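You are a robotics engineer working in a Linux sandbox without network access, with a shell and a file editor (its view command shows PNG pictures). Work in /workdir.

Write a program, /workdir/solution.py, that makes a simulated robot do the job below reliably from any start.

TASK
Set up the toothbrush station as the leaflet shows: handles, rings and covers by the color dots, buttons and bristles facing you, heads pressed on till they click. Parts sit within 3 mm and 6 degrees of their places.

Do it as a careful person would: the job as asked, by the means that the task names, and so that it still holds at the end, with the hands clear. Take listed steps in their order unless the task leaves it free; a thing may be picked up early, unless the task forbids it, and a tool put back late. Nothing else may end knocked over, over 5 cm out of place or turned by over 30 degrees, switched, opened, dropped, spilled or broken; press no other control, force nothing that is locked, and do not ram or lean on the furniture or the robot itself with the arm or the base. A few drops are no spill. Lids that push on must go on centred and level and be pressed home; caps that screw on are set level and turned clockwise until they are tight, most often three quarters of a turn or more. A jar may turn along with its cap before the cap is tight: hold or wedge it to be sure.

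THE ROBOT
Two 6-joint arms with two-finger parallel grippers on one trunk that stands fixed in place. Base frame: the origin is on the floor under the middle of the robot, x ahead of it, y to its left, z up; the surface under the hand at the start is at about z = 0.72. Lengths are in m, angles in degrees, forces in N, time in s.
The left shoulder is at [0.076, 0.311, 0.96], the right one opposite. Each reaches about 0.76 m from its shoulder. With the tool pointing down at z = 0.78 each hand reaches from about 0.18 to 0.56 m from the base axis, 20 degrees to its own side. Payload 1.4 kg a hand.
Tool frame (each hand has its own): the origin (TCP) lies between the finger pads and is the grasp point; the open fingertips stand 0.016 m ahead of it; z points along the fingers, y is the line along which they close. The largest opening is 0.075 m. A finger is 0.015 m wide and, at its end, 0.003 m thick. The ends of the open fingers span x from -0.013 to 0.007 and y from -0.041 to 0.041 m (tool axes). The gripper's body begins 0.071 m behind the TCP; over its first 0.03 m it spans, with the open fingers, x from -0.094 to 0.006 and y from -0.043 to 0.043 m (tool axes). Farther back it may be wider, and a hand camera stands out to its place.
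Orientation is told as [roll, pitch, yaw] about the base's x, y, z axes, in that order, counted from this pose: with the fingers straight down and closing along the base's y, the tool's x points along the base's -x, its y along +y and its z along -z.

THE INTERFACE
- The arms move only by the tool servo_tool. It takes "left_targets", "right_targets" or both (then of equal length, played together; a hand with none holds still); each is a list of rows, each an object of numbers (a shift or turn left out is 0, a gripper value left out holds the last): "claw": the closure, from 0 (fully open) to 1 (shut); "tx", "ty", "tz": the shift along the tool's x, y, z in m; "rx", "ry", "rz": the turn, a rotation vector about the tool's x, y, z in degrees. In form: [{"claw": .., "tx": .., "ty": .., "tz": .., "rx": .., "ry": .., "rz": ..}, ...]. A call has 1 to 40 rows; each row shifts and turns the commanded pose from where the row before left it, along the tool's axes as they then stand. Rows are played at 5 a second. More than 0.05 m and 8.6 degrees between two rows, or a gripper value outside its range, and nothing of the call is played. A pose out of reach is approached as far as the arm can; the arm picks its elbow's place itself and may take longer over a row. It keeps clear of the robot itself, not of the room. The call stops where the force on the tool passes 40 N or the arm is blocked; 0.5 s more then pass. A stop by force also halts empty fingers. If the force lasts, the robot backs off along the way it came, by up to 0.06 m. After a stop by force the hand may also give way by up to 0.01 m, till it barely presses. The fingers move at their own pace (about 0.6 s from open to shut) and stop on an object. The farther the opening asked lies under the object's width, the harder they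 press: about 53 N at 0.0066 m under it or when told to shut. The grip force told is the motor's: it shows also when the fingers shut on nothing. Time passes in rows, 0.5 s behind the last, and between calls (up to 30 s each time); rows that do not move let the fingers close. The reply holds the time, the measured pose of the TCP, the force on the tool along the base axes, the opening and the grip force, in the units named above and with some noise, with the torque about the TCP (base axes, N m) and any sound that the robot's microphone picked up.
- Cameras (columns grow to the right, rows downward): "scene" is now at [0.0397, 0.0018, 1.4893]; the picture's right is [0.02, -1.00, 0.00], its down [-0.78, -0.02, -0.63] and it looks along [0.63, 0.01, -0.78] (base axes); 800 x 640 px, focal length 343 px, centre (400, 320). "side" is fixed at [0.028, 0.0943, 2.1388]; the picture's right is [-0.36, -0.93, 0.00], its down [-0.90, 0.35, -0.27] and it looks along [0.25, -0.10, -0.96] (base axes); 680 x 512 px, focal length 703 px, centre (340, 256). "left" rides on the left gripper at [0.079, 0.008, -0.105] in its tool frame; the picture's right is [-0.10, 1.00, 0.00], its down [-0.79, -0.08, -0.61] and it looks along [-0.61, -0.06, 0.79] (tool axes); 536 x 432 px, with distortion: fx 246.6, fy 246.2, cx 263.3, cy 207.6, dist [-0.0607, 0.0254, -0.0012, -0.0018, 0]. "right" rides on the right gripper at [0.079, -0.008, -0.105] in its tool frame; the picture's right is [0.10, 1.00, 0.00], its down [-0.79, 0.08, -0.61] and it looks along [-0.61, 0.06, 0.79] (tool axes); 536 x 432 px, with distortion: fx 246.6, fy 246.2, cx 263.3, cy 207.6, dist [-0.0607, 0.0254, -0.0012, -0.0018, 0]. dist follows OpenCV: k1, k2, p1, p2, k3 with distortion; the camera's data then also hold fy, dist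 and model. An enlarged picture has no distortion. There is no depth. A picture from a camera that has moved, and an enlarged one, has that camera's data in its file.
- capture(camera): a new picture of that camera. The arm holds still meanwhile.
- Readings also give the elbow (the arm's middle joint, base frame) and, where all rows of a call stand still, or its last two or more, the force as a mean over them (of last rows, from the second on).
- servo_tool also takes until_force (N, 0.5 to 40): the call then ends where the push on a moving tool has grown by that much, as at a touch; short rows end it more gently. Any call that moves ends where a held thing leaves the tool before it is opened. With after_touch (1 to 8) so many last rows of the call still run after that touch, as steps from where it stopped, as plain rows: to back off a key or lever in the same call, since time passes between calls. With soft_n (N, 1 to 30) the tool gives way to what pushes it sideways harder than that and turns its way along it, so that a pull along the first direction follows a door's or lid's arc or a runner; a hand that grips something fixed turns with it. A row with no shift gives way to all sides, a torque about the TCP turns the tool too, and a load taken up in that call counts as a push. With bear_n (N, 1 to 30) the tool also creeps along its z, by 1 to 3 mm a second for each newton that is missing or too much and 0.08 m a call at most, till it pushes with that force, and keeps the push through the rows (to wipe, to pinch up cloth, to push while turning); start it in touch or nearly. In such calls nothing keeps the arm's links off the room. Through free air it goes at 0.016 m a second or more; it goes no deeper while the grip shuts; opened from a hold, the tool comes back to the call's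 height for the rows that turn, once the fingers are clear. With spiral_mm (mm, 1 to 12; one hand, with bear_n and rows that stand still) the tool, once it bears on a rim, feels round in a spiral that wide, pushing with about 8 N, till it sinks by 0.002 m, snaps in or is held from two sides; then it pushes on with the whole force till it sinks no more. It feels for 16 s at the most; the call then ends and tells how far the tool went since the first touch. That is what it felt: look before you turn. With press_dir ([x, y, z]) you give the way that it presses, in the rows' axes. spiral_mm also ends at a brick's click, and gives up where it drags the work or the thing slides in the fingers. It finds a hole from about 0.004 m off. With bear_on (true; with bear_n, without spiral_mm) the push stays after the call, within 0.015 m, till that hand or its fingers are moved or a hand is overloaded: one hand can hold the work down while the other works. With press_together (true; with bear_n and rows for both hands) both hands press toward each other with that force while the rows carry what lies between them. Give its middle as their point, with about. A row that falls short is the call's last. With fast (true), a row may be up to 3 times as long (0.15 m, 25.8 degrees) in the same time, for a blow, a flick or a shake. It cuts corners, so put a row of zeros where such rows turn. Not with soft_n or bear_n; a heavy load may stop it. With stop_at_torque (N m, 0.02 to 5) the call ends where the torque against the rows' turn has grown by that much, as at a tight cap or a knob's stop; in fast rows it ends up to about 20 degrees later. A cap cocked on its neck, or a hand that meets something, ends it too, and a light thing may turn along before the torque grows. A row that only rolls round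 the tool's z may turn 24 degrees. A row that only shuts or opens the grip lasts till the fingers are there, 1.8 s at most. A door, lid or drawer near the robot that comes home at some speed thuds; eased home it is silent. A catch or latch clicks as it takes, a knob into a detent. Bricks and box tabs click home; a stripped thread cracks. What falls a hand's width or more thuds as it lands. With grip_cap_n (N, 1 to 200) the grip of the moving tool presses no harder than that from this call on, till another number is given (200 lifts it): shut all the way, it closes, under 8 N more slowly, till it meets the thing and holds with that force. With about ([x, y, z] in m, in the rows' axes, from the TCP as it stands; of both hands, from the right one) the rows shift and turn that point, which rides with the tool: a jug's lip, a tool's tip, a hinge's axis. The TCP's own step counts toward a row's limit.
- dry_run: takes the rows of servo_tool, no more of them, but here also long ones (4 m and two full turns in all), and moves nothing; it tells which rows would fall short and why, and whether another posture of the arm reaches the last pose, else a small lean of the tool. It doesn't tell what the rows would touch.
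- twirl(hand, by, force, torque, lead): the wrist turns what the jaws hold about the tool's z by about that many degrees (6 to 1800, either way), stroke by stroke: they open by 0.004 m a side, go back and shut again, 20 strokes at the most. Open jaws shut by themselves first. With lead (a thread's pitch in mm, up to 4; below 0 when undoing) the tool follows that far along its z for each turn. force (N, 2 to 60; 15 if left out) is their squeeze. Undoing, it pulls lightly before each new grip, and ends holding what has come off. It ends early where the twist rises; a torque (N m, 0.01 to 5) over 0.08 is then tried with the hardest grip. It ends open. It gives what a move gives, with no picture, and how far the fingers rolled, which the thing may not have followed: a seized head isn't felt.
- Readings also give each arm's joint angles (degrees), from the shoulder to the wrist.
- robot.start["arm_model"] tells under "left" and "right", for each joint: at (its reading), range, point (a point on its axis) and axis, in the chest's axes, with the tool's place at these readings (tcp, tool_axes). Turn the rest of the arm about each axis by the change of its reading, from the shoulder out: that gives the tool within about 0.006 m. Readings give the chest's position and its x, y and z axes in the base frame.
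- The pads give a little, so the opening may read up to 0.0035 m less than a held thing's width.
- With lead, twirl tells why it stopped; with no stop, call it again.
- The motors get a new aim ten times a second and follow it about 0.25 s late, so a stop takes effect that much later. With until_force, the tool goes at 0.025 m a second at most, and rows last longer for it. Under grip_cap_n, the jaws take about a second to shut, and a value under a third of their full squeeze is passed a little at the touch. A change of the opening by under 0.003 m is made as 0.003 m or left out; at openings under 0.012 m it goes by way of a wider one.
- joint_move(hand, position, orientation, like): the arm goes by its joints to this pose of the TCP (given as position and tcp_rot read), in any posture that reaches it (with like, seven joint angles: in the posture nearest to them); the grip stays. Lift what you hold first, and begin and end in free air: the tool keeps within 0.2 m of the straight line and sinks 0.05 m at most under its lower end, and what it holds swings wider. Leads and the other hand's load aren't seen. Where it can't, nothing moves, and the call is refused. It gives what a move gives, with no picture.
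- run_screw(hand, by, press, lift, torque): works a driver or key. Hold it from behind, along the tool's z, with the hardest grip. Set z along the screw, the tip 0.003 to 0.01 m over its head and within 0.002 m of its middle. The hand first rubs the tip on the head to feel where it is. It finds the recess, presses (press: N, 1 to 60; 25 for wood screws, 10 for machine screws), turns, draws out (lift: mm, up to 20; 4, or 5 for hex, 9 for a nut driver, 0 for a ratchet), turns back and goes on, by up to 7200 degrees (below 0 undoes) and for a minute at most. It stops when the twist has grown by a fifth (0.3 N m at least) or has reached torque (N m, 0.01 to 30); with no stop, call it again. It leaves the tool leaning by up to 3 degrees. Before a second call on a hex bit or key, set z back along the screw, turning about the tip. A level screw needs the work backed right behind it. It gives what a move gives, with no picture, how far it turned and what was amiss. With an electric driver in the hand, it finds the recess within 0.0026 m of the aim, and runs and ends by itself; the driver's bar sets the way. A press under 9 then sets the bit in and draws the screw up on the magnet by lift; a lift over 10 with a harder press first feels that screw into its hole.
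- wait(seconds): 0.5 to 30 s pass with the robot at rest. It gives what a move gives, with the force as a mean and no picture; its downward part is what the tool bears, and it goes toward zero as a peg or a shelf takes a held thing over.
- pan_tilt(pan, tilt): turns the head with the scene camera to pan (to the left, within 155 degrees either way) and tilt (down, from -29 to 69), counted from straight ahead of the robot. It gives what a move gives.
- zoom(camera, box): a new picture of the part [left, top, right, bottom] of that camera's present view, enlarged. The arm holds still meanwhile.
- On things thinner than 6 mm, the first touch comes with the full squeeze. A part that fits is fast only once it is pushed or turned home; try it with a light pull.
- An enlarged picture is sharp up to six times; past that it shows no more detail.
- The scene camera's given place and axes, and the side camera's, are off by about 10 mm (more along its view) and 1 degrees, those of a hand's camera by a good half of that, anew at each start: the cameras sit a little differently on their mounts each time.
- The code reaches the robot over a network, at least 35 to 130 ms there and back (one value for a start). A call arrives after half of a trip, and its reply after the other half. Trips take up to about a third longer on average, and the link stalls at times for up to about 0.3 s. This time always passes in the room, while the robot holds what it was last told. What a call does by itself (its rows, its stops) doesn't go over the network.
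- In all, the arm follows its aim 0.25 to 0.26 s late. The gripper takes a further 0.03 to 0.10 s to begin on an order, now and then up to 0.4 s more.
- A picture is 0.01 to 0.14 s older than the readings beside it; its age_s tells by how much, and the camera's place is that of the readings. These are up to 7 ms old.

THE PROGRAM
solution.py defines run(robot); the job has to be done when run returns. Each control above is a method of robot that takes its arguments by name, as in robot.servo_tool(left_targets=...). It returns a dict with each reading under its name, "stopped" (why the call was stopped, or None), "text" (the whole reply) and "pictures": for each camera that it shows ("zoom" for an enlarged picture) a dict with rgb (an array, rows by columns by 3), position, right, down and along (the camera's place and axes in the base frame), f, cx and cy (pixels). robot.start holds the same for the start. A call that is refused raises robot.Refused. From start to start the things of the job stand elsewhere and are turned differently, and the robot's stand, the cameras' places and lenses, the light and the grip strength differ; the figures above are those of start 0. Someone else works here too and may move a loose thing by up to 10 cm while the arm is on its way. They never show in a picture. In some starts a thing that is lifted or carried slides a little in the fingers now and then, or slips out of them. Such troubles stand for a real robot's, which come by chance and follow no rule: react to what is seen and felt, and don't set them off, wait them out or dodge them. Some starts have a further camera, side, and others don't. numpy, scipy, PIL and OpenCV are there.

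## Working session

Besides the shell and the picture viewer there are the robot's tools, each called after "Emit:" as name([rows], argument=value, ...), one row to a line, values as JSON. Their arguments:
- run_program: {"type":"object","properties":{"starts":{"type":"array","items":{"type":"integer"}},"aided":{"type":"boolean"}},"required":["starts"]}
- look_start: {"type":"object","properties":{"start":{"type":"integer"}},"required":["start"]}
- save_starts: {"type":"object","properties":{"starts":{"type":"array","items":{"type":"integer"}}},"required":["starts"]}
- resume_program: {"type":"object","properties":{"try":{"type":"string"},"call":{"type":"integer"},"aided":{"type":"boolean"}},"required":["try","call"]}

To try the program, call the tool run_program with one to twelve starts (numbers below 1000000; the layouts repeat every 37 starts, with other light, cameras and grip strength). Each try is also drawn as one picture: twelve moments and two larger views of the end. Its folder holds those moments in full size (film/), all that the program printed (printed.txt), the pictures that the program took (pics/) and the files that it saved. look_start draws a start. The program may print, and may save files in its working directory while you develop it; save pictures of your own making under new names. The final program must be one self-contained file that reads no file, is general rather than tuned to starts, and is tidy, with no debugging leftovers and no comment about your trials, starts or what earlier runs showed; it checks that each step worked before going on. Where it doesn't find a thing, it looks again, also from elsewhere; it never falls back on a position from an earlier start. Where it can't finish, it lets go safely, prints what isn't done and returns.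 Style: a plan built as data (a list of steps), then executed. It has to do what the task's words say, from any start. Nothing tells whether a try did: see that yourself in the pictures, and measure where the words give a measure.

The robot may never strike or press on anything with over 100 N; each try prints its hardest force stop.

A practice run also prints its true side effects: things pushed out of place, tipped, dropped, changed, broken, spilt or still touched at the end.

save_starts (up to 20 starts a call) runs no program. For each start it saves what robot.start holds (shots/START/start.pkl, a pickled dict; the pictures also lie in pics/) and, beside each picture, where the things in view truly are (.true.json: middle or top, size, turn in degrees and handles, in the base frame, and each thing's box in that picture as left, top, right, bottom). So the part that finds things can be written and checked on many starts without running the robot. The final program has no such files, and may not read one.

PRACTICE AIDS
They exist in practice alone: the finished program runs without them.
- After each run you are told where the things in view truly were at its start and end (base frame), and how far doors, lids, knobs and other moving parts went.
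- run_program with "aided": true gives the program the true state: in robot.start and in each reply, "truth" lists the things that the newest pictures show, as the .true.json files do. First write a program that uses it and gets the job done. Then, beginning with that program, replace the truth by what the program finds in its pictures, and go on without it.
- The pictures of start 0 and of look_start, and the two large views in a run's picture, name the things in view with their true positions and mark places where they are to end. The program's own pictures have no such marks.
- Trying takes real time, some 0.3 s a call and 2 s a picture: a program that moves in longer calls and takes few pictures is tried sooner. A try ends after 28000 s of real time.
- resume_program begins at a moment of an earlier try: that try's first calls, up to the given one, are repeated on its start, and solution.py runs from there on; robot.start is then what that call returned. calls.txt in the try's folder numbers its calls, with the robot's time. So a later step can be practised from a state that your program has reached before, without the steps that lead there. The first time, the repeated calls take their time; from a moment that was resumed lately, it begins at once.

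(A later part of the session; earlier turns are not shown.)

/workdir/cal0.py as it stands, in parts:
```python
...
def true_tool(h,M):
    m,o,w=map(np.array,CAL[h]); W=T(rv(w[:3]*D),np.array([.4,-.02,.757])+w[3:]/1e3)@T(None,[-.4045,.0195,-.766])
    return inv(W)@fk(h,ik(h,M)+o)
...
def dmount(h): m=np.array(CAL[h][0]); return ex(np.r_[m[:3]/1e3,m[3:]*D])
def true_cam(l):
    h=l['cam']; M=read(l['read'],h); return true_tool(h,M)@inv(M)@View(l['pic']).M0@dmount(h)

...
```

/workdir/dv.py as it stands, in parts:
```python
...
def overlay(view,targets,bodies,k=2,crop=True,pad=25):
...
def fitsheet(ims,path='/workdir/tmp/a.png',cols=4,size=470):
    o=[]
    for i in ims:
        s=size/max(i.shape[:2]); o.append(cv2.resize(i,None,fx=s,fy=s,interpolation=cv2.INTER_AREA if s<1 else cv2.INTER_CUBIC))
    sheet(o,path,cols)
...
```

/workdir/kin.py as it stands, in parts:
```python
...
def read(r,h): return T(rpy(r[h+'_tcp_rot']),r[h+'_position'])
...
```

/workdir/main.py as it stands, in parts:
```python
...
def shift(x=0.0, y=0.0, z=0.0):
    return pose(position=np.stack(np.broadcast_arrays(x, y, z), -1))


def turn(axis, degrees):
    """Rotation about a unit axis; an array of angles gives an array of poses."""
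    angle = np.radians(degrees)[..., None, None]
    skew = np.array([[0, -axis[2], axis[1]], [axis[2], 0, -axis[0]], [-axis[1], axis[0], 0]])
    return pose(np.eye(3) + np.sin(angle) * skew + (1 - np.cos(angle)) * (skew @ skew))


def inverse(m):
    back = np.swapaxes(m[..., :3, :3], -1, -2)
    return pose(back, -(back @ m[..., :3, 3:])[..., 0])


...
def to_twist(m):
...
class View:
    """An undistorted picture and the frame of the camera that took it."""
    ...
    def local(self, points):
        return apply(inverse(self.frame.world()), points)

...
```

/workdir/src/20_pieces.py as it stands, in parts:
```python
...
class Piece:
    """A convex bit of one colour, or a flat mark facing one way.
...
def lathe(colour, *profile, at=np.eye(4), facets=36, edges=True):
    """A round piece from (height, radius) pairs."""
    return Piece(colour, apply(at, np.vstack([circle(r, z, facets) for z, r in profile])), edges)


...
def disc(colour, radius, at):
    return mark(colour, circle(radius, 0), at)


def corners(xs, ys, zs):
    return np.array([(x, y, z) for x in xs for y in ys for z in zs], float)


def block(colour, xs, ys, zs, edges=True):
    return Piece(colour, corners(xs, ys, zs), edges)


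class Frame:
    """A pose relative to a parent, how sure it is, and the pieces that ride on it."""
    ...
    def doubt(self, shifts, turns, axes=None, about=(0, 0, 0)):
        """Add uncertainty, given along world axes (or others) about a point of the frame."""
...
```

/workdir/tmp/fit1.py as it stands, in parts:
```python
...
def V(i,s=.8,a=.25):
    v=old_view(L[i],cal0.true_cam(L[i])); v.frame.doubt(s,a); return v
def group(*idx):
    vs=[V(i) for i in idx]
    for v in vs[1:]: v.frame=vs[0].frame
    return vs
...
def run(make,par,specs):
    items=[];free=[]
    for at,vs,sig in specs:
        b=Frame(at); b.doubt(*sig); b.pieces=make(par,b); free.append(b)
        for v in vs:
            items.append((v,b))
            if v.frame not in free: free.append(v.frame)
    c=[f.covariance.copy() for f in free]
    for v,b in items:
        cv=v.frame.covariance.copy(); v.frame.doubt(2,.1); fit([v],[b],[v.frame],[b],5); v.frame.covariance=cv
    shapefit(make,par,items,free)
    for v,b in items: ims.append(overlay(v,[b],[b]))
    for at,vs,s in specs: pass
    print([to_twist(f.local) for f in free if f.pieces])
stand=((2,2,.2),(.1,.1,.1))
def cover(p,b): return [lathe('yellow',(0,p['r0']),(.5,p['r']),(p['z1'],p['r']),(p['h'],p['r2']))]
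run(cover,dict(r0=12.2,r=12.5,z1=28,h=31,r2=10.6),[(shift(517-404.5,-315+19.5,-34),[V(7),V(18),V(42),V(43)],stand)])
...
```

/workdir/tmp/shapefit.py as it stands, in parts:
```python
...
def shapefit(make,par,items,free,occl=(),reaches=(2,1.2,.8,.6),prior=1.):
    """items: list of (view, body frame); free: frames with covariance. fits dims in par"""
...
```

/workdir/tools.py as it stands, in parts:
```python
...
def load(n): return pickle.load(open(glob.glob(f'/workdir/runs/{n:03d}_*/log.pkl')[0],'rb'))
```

View /workdir/tmp/a.png

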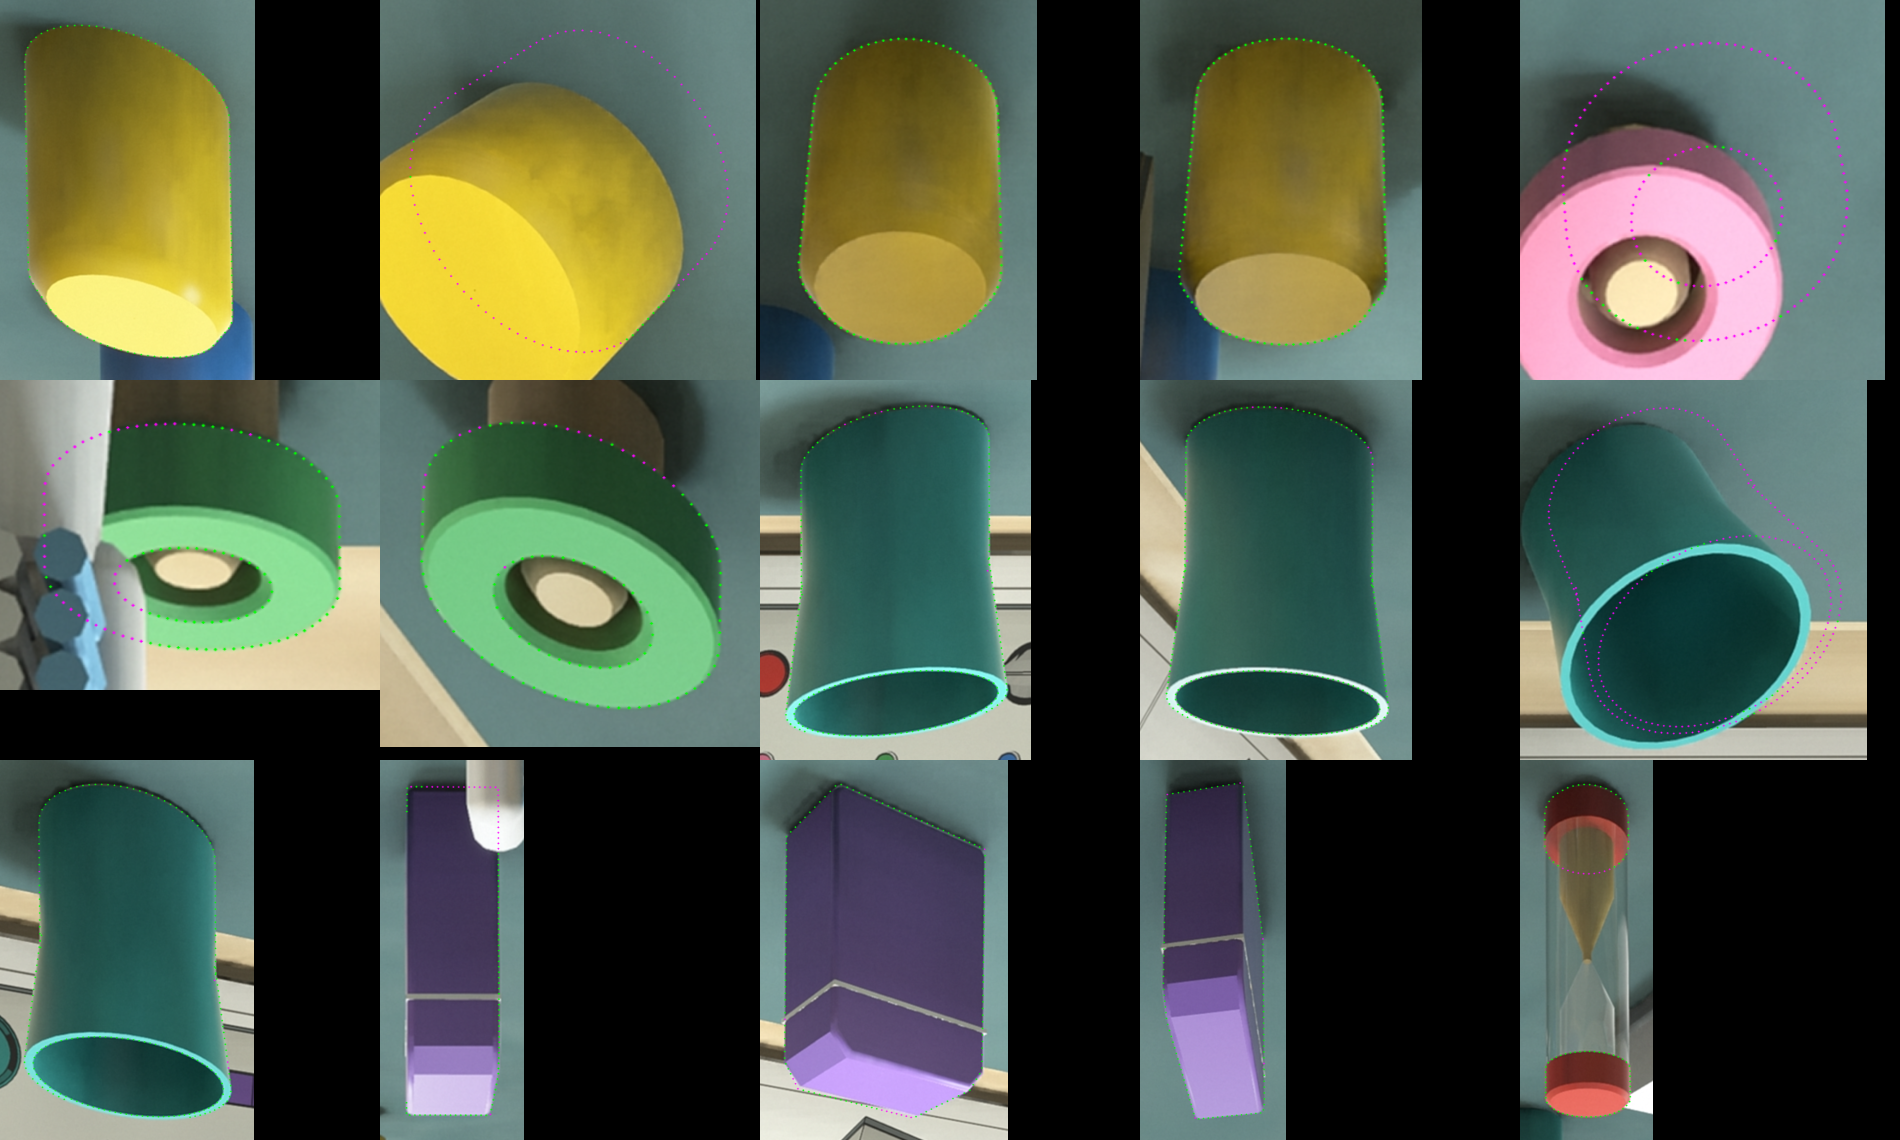

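```bash
cd /workdir/tmp && python - <<'E'
s=open('fit1.py').read()
s=s[:s.index('def cover')].replace("v.frame.doubt(2,.1); fit([v],[b],[v.frame],[b],5)","v.frame.doubt(3,.1); fit([v],[b],[v.frame],[b],getattr(v,'reach',5))")
open('fitbase.py','w').write(s)
E
cat > fit2.py <<'E'
from fitbase import *
def plate(p):
    c=p['c']; x0,x1,y,z0,z1=p['x0'],p['x1'],p['y'],p['z0'],p['z1']
    return np.vstack([corners((x0,x1),(-y+c,y-c),(z0+c,z1-c)),corners((x0+c,x1-c),(-y,y),(z0+c,z1-c)),corners((x0+c,x1-c),(-y+c,y-c),(z0,z1)),corners((x0+c*.4,x1-c*.4),(-y+c*.4,y-c*.4),(z0+c*.45,z1-c*.45))])
def head(p,b): return [lathe('white',(0,p['r0']),(.7,p['r']),(p['za'],p['r']),(p['zb'],p['rb'])),lathe('white',(p['zb'],p['rb']),(47,p['rc'])),Piece('white',plate(p)),
    block('bristle',(p['bx'],p['x0']),(-p['by'],p['by']),(p['b0'],p['b1']))]
vs=[V(5),V(10),V(15),V(49),V(50)]; vs[2].reach=9
st=((2,2,.2),(.1,.1,1))
run(head,dict(r0=6.5,r=7,za=13,zb=19,rb=6.3,rc=3.7,c=1.5,x0=-.7,x1=5,y=5.5,z0=44.5,z1=66,bx=-7.8,by=4.75,b0=47,b1=64),[(shift(107,-181,-34),[vs[0],vs[2],vs[3],vs[4]],st),(shift(107,-233,-34),[vs[0],vs[1]],st)])
def handle(p,b): 
    c='yellow'
    return [lathe(c, (0, p['r0']), (p['z0'], p['r']), (p['z1'], p['r'])),
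            lathe("white", (p['z1'], p['r']), (p['z2'], p['r'])),
            lathe(c, (p['z2'], p['r']), (p['z3'], p['r']), (p['z4'], p['r4']), (p['z5'], p['r5'])),
            lathe("white", (p['z5'], p['rc']), (p['zc']-.5, p['rc']), (p['zc'], p['rc']-.5)),
            lathe("steel", (p['zc'], p['rs']), (p['h']-p['ct'], p['rs']), (p['h'], p['rs']-p['ct']), facets=16),
            disc("white", p['b1'], shift(-p['bx'], 0, p['bz1']) @ FRONT),
            disc("white", p['b2'], shift(-p['bx'], 0, p['bz2']) @ FRONT)]
a=group(20,21,22,23); b=group(25,26)
for v in b: v.reach=8
ly=((3,2,.3),(.1,.3,1))
run(handle,dict(r0=12,z0=1,r=13,z1=3,z2=24,z3=95,z4=120,r4=10.8,z5=121,r5=10.2,rc=4.2,zc=127.5,rs=2,h=147,ct=.8,b1=5.3,b2=3.3,bx=13.5,bz1=82,bz2=65.5),
  [(shift(-4.5-73.5,-340.5,-21)@turn(Y,90),[a[0],a[2],b[0],b[1]],ly),(shift(-4.5-73.5,-274.5,-21)@turn(Y,90),[a[0],a[1],a[3],b[0]],ly)])
fitsheet(ims,cols=4,size=470)
E
python fit2.py
```

```text
r0=6.45(0.41) r=7.25(0.07) za=13.23(0.66) zb=19.19(0.53) rb=6.05(0.09) rc=3.65(0.10) c=1.61(0.40) x0=-1.01(0.15) x1=4.60(0.15) y=5.47(0.11) z0=44.43(0.58) z1=66.11(0.31) bx=-7.78(0.15) by=4.43(0.07) b0=46.85(0.31) b1=64.20(0.21) bias -0.02 res [0.16 0.12 0.07 0.15 0.11 0.05]
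[array([ 106.97, -180.76,  -33.98,   -0.05,    0.01,   -0.13]), array([ 107.15, -233.01,  -34.  ,   -0.03,   -0.01,   -0.16])]
r0=11.70(0.68) z0=0.65(0.28) r=13.06(0.05) z1=2.95(0.52) z2=24.43(0.24) z3=96.04(0.63) z4=119.33(0.50) r4=10.59(0.10) z5=120.35(0.35) r5=9.77(0.29) rc=4.23(0.07) zc=127.34(0.37) rs=2.01(0.04) h=146.01(0.74) ct=1.79(0.74) b1=4.86(0.10) b2=3.28(0.23) bx=13.51(0.12) bz1=82.43(0.30) bz2=66.04(0.37) bias -0.0 res [0.06 0.11 0.07 0.03 0.14 0.05 0.05 0.08]
[array([ -77.83, -339.91,  -20.98,   -0.07,   90.03,    0.07]), array([ -78.05, -273.76,  -21.08,    0.04,   89.95,   -0.05])]
```

View /workdir/tmp/a.png

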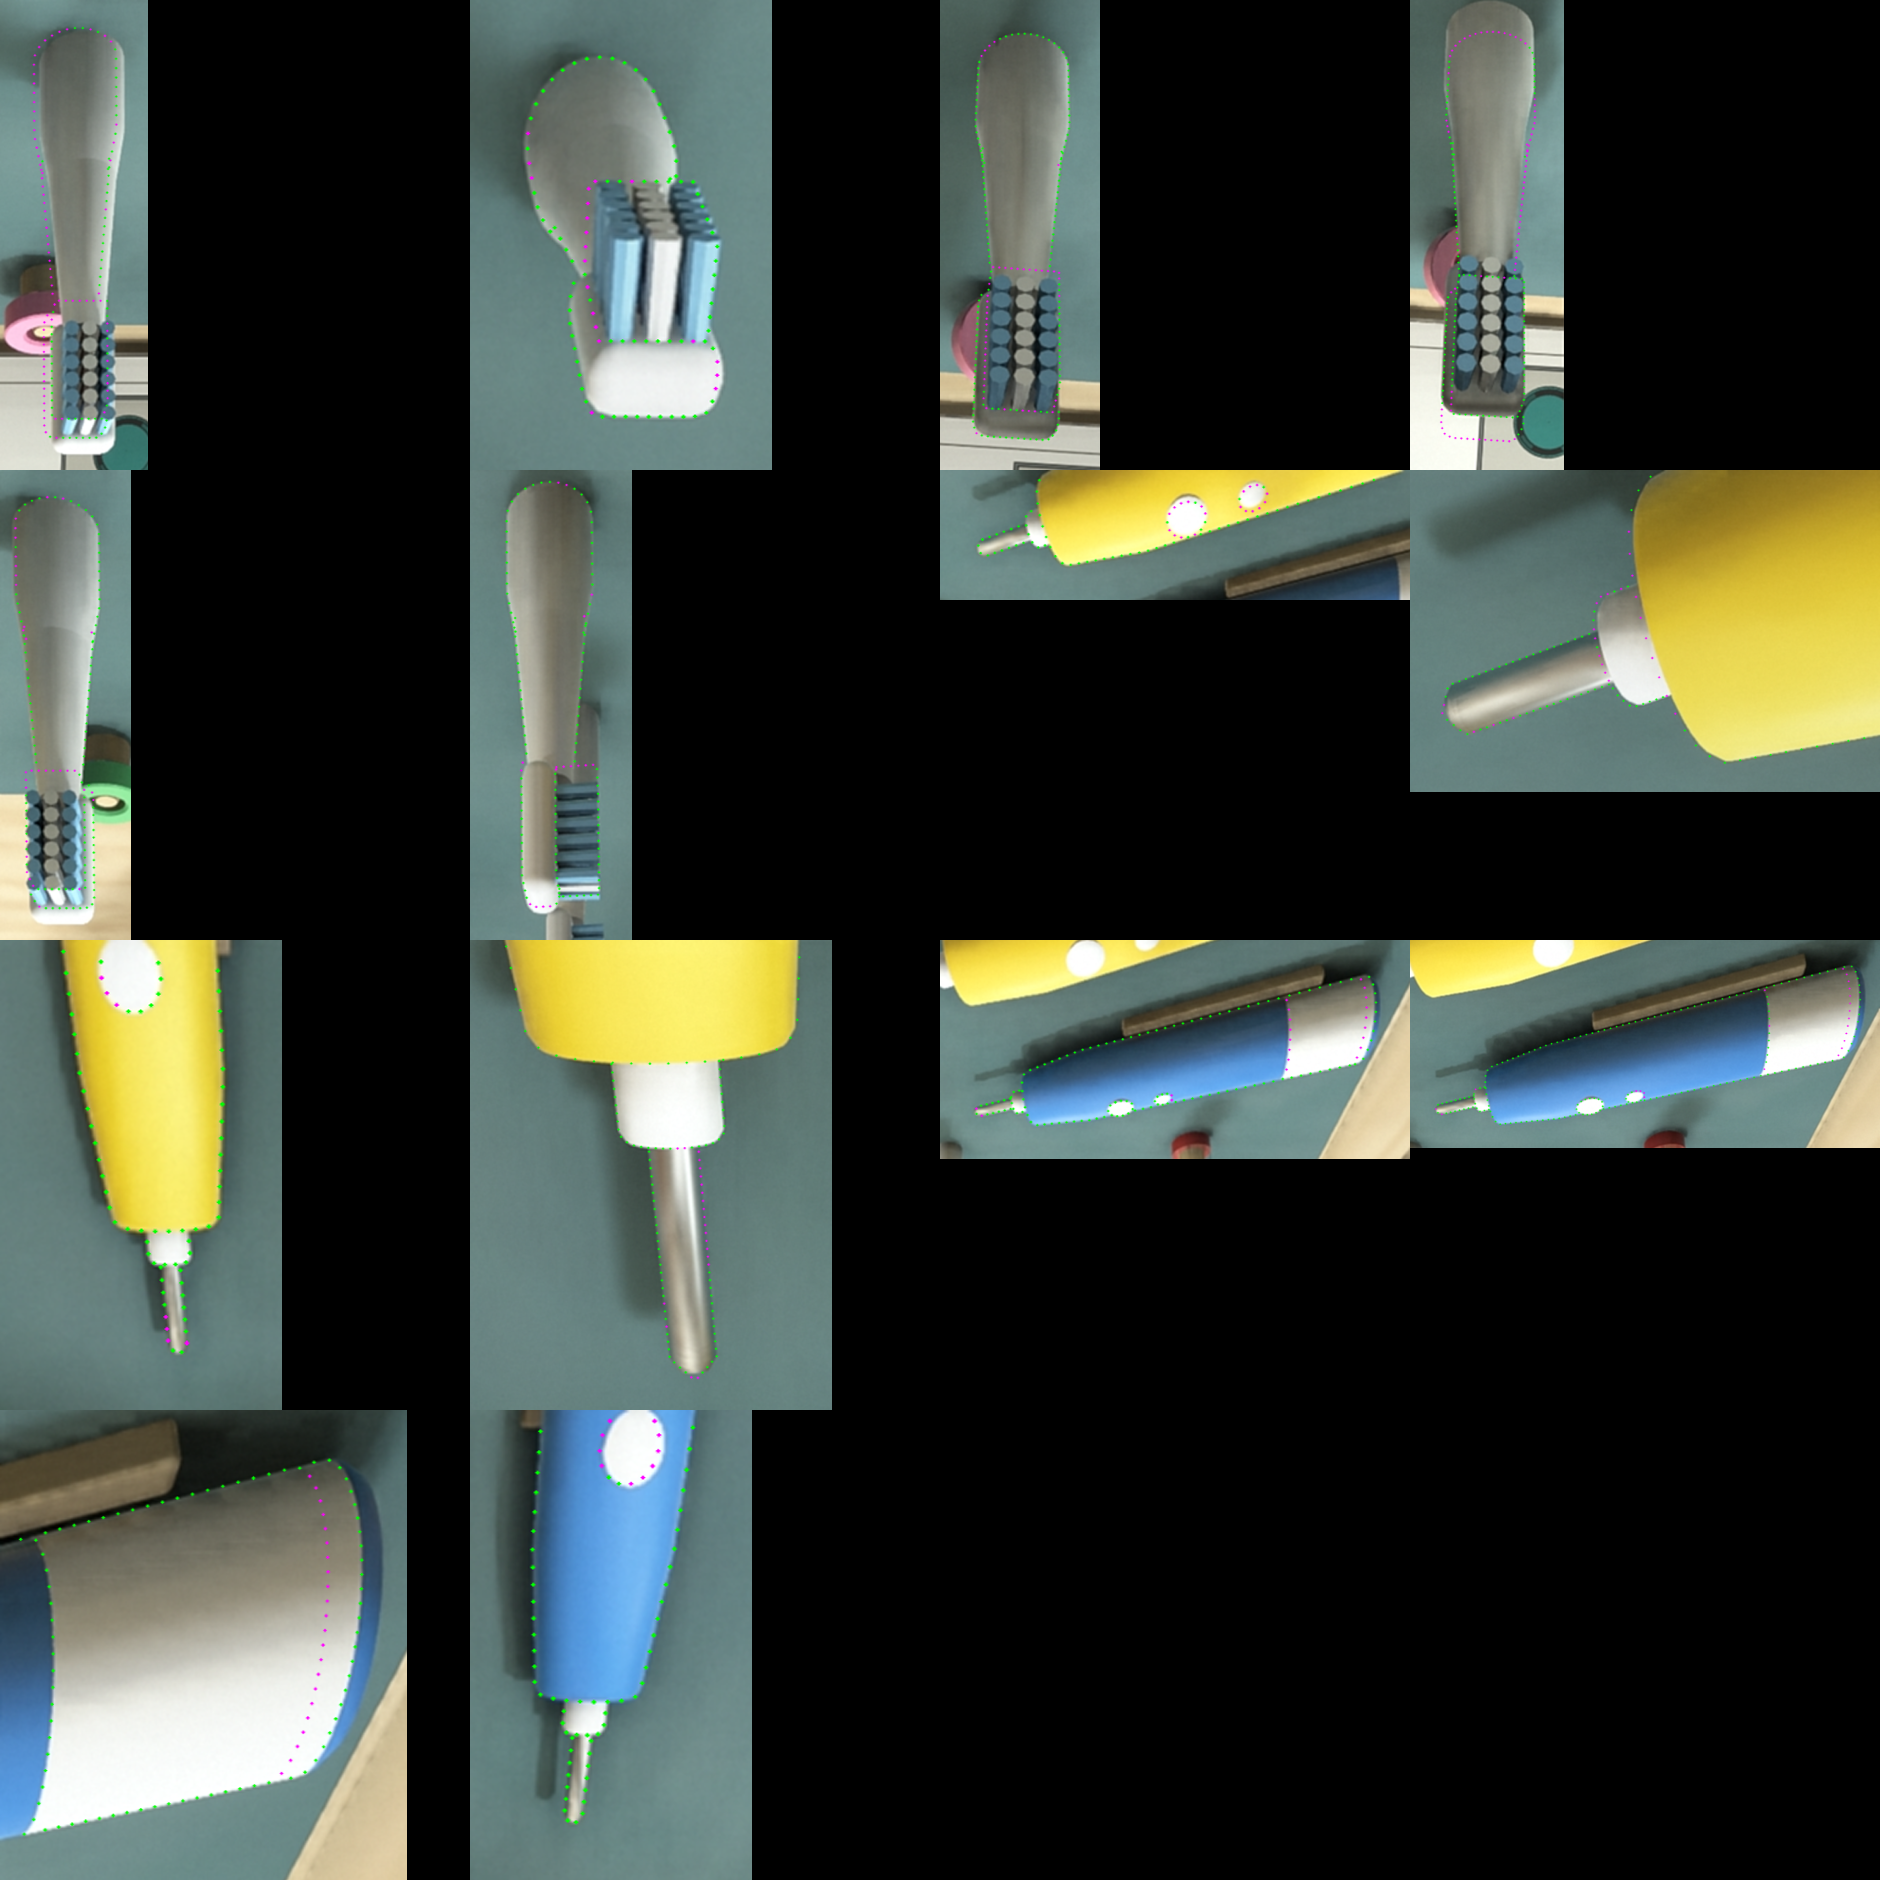

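```bash
cd /workdir/tmp && python - <<'E'
s=open('fit2.py').read()
s=s.replace("r0=6.5,r=7,za=13,zb=19,rb=6.3,rc=3.7,c=1.5,x0=-.7,x1=5,y=5.5,z0=44.5,z1=66,bx=-7.8,by=4.75,b0=47,b1=64","r0=6.5,r=7.2,za=14,zb=20,rb=6.0,rc=3.6,c=1.6,x0=-1,x1=4.6,y=5.5,z0=46.2,z1=67.5,bx=-7.8,by=4.4,b0=49.5,b1=65.3")
s=s.replace("r0=12,z0=1,r=13,z1=3,z2=24,z3=95,z4=120,r4=10.8,z5=121,r5=10.2,rc=4.2,zc=127.5,rs=2,h=147,ct=.8,b1=5.3,b2=3.3,bx=13.5,bz1=82,bz2=65.5","r0=12,z0=1,r=13,z1=2,z2=26,z3=97,z4=120.5,r4=10.6,z5=121.5,r5=9.8,rc=4.2,zc=128.5,rs=2,h=147.3,ct=1,b1=5,b2=3.3,bx=13.5,bz1=83.7,bz2=67.3").replace('-4.5-73.5','-79')
s=s.replace("vs[2].reach=9","vs[2].reach=9; vs[3].reach=vs[0].reach=2")
open('fit2.py','w').write(s)
E
python fit2.py
```

```text
r0=6.49(0.92) r=7.27(0.08) za=13.88(0.78) zb=19.80(0.59) rb=6.00(0.10) rc=3.68(0.10) c=2.00(0.37) x0=-1.00(0.15) x1=4.58(0.14) y=5.78(0.10) z0=46.05(0.47) z1=67.44(0.35) bx=-7.87(0.15) by=4.27(0.07) b0=49.81(0.25) b1=65.23(0.23) bias -0.02 res [0.19 0.14 0.19 0.1  0.14 0.04]
[array([ 107.1 , -180.81,  -34.01,   -0.04,   -0.02,   -0.18]), array([ 106.94, -233.14,  -34.  ,    0.  ,    0.01,   -0.26])]
r0=11.82(0.54) z0=1.11(0.54) r=13.03(0.05) z1=1.93(0.23) z2=25.94(0.22) z3=97.52(0.61) z4=120.27(0.41) r4=10.59(0.09) z5=121.53(0.34) r5=9.77(0.22) rc=4.24(0.07) zc=128.48(0.35) rs=2.00(0.04) h=146.58(0.50) ct=1.32(0.48) b1=4.88(0.10) b2=2.98(0.14) bx=13.58(0.11) bz1=83.83(0.28) bz2=67.88(0.30) bias 0.0 res [0.12 0.03 0.06 0.04 0.12 0.05 0.03 0.09]
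[array([ -79.03, -340.28,  -21.04,    0.01,   89.95,   -0.01]), array([ -79.13, -274.33,  -20.99,    0.14,   89.93,   -0.15])]
```

View /workdir/tmp/a.png

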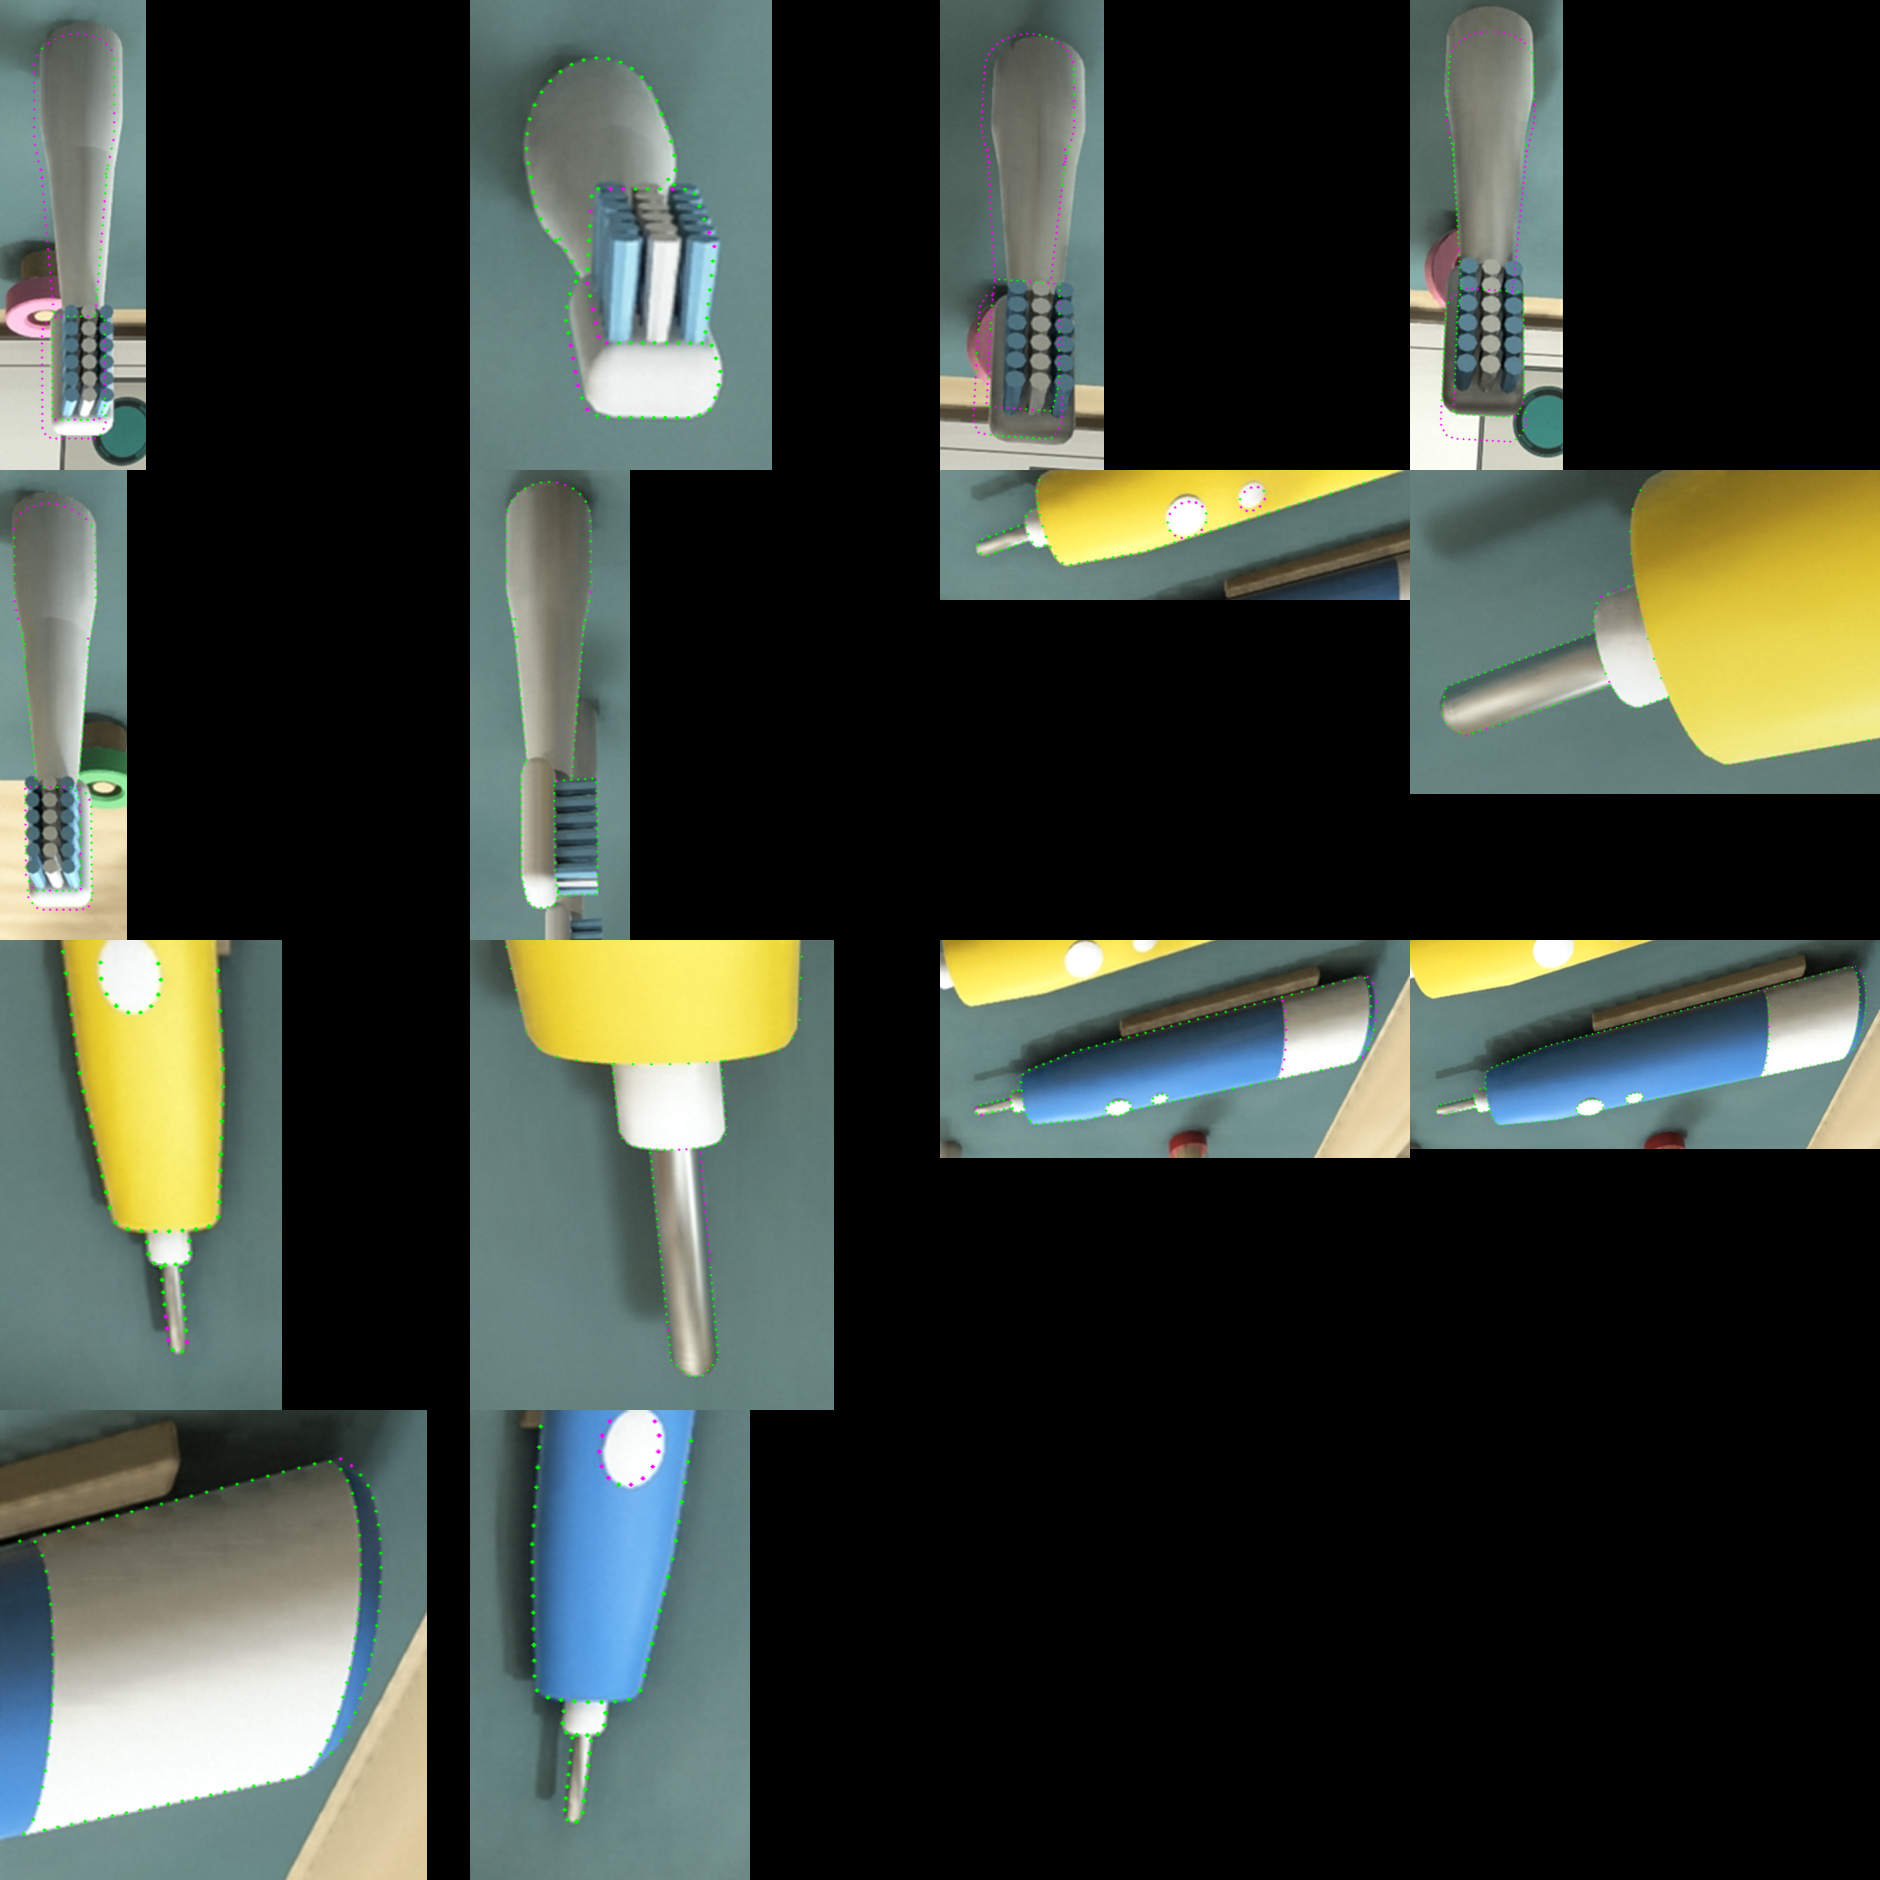

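```bash
cd /workdir/tmp && cat > fit3.py <<'E'
from shapefit import *
import cal0,kin
L=load(8); L5=load(5); L4=load(4); ims=[]
def sec(z,xf,xb,yi,yo,s,w): return corners((xb,xf),(s*(w/2+yi),s*(w/2+yo)),(z,))
def fingers(p,b):
    o=[]
    for s in(1,-1):
        S=[sec(p['z0'],p['f0'],p['b0'],0,p['o0'],s,b.w),sec(p['z0']-1.2,p['f0']+.7,p['b0']-1.3,0,p['o0']+.7,s,b.w),sec(p['z1'],p['f1'],p['b1'],p['i1'],p['o1'],s,b.w),sec(-30,p['f2'],p['b2'],p['i2'],p['o2'],s,b.w),sec(-45,p['f3'],p['b3'],p['i3'],p['o3'],s,b.w)]
        o+=[Piece('dark',np.vstack(S[:3])),Piece('dark',np.vstack(S[2:4])),Piece('dark',np.vstack(S[3:5]))]
        o.append(Piece('dark',np.vstack([S[4],sec(-54,6,-94,5,23,s,b.w),sec(-70,6,-94,5,24,s,b.w)]),edges=False))
    return o+[block('dark',(-94,6),(-42,42),(-100,-64),False)]
par=dict(z0=16,f0=5,b0=-2,o0=2,z1=-2,f1=6,b1=-19,i1=0,o1=5.5,f2=6,b2=-47,i2=2,o2=14.5,f3=6,b3=-68,i3=3.5,o3=19.5)
items=[];free=[]
def mm(M): M=M.copy(); M[:3,3]*=1e3; return M
def body(w): b=Frame(); b.w=w; b.pieces=fingers(par,b); return b
mounts={}
def own(l):
    h=l['cam']; M=mm(kin.inv(kin.read(l['read'],h))@cal0.View(l['pic']).M0@cal0.dmount(h))
    if h not in mounts: mounts[h]=Frame(M); mounts[h].doubt(1.5,.4); free.append(mounts[h])
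    p=l['pic']; v=View(p['rgb'].astype(np.float32),p['f'],(p['cx']-.5,p['cy']-.5),mounts[h]); items.append((v,body(l['read'][h+'_grip_width']*1e3)))
for i in (20,25,42,49,56,57): own(L[i])
for i in (56,57,59,61,63,65,66,68,70,72):
    l=L[i]; p=l['pic']; f=Frame(mm(kin.inv(cal0.true_tool('right',kin.read(l['read'],'right')))@cal0.true_cam(l)))
    v=View(p['rgb'].astype(np.float32),p['f'],(p['cx']-.5,p['cy']-.5),f); b=body(l['read']['right_grip_width']*1e3); print(b.w,end=' ')
    f.doubt(4,.3); fit([v],[b],[f],[b],8); f.covariance*=0; f.doubt(1.5,.3); free.append(f); items.append((v,b))
s0={h:f.local.copy() for h,f in mounts.items()}
shapefit(fingers,par,items,free,reaches=(3,2,1.5,1,.8),prior=2)
for h in mounts: print(h,to_twist(inverse(s0[h])@mounts[h].local),mounts[h].local[:3,3])
fitsheet([overlay(v,[b],[b]) for v,b in items[:6]+items[6:]],cols=4,size=400)
E
python fit3.py
```

```text
74.7 74.7 74.7 74.7 74.7 0.0 0.0 0.0 0.0 0.0 z0=15.46(0.24) f0=5.40(0.46) b0=-4.79(0.47) o0=2.05(0.10) z1=-1.30(0.36) f1=6.03(0.46) b1=-20.01(0.52) i1=0.07(0.06) o1=5.39(0.11) f2=6.22(0.46) b2=-45.87(0.52) i2=1.93(0.07) o2=14.70(0.12) f3=6.39(0.47) b3=-66.74(0.65) i3=2.79(0.13) o3=20.87(0.17) bias -0.05 res [0.09 0.07 0.06 0.1  0.15 0.08 0.13 0.11 0.13 0.08 0.06 0.24 0.06 0.1  0.16 0.2 ]
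right [ 1.23 -0.03 -0.26  0.27  0.14  0.1 ] [  83.33   -8.99 -110.85]
left [ 0.14  0.84 -0.73 -0.12  0.05  0.27] [  79.88    8.54 -109.79]
```

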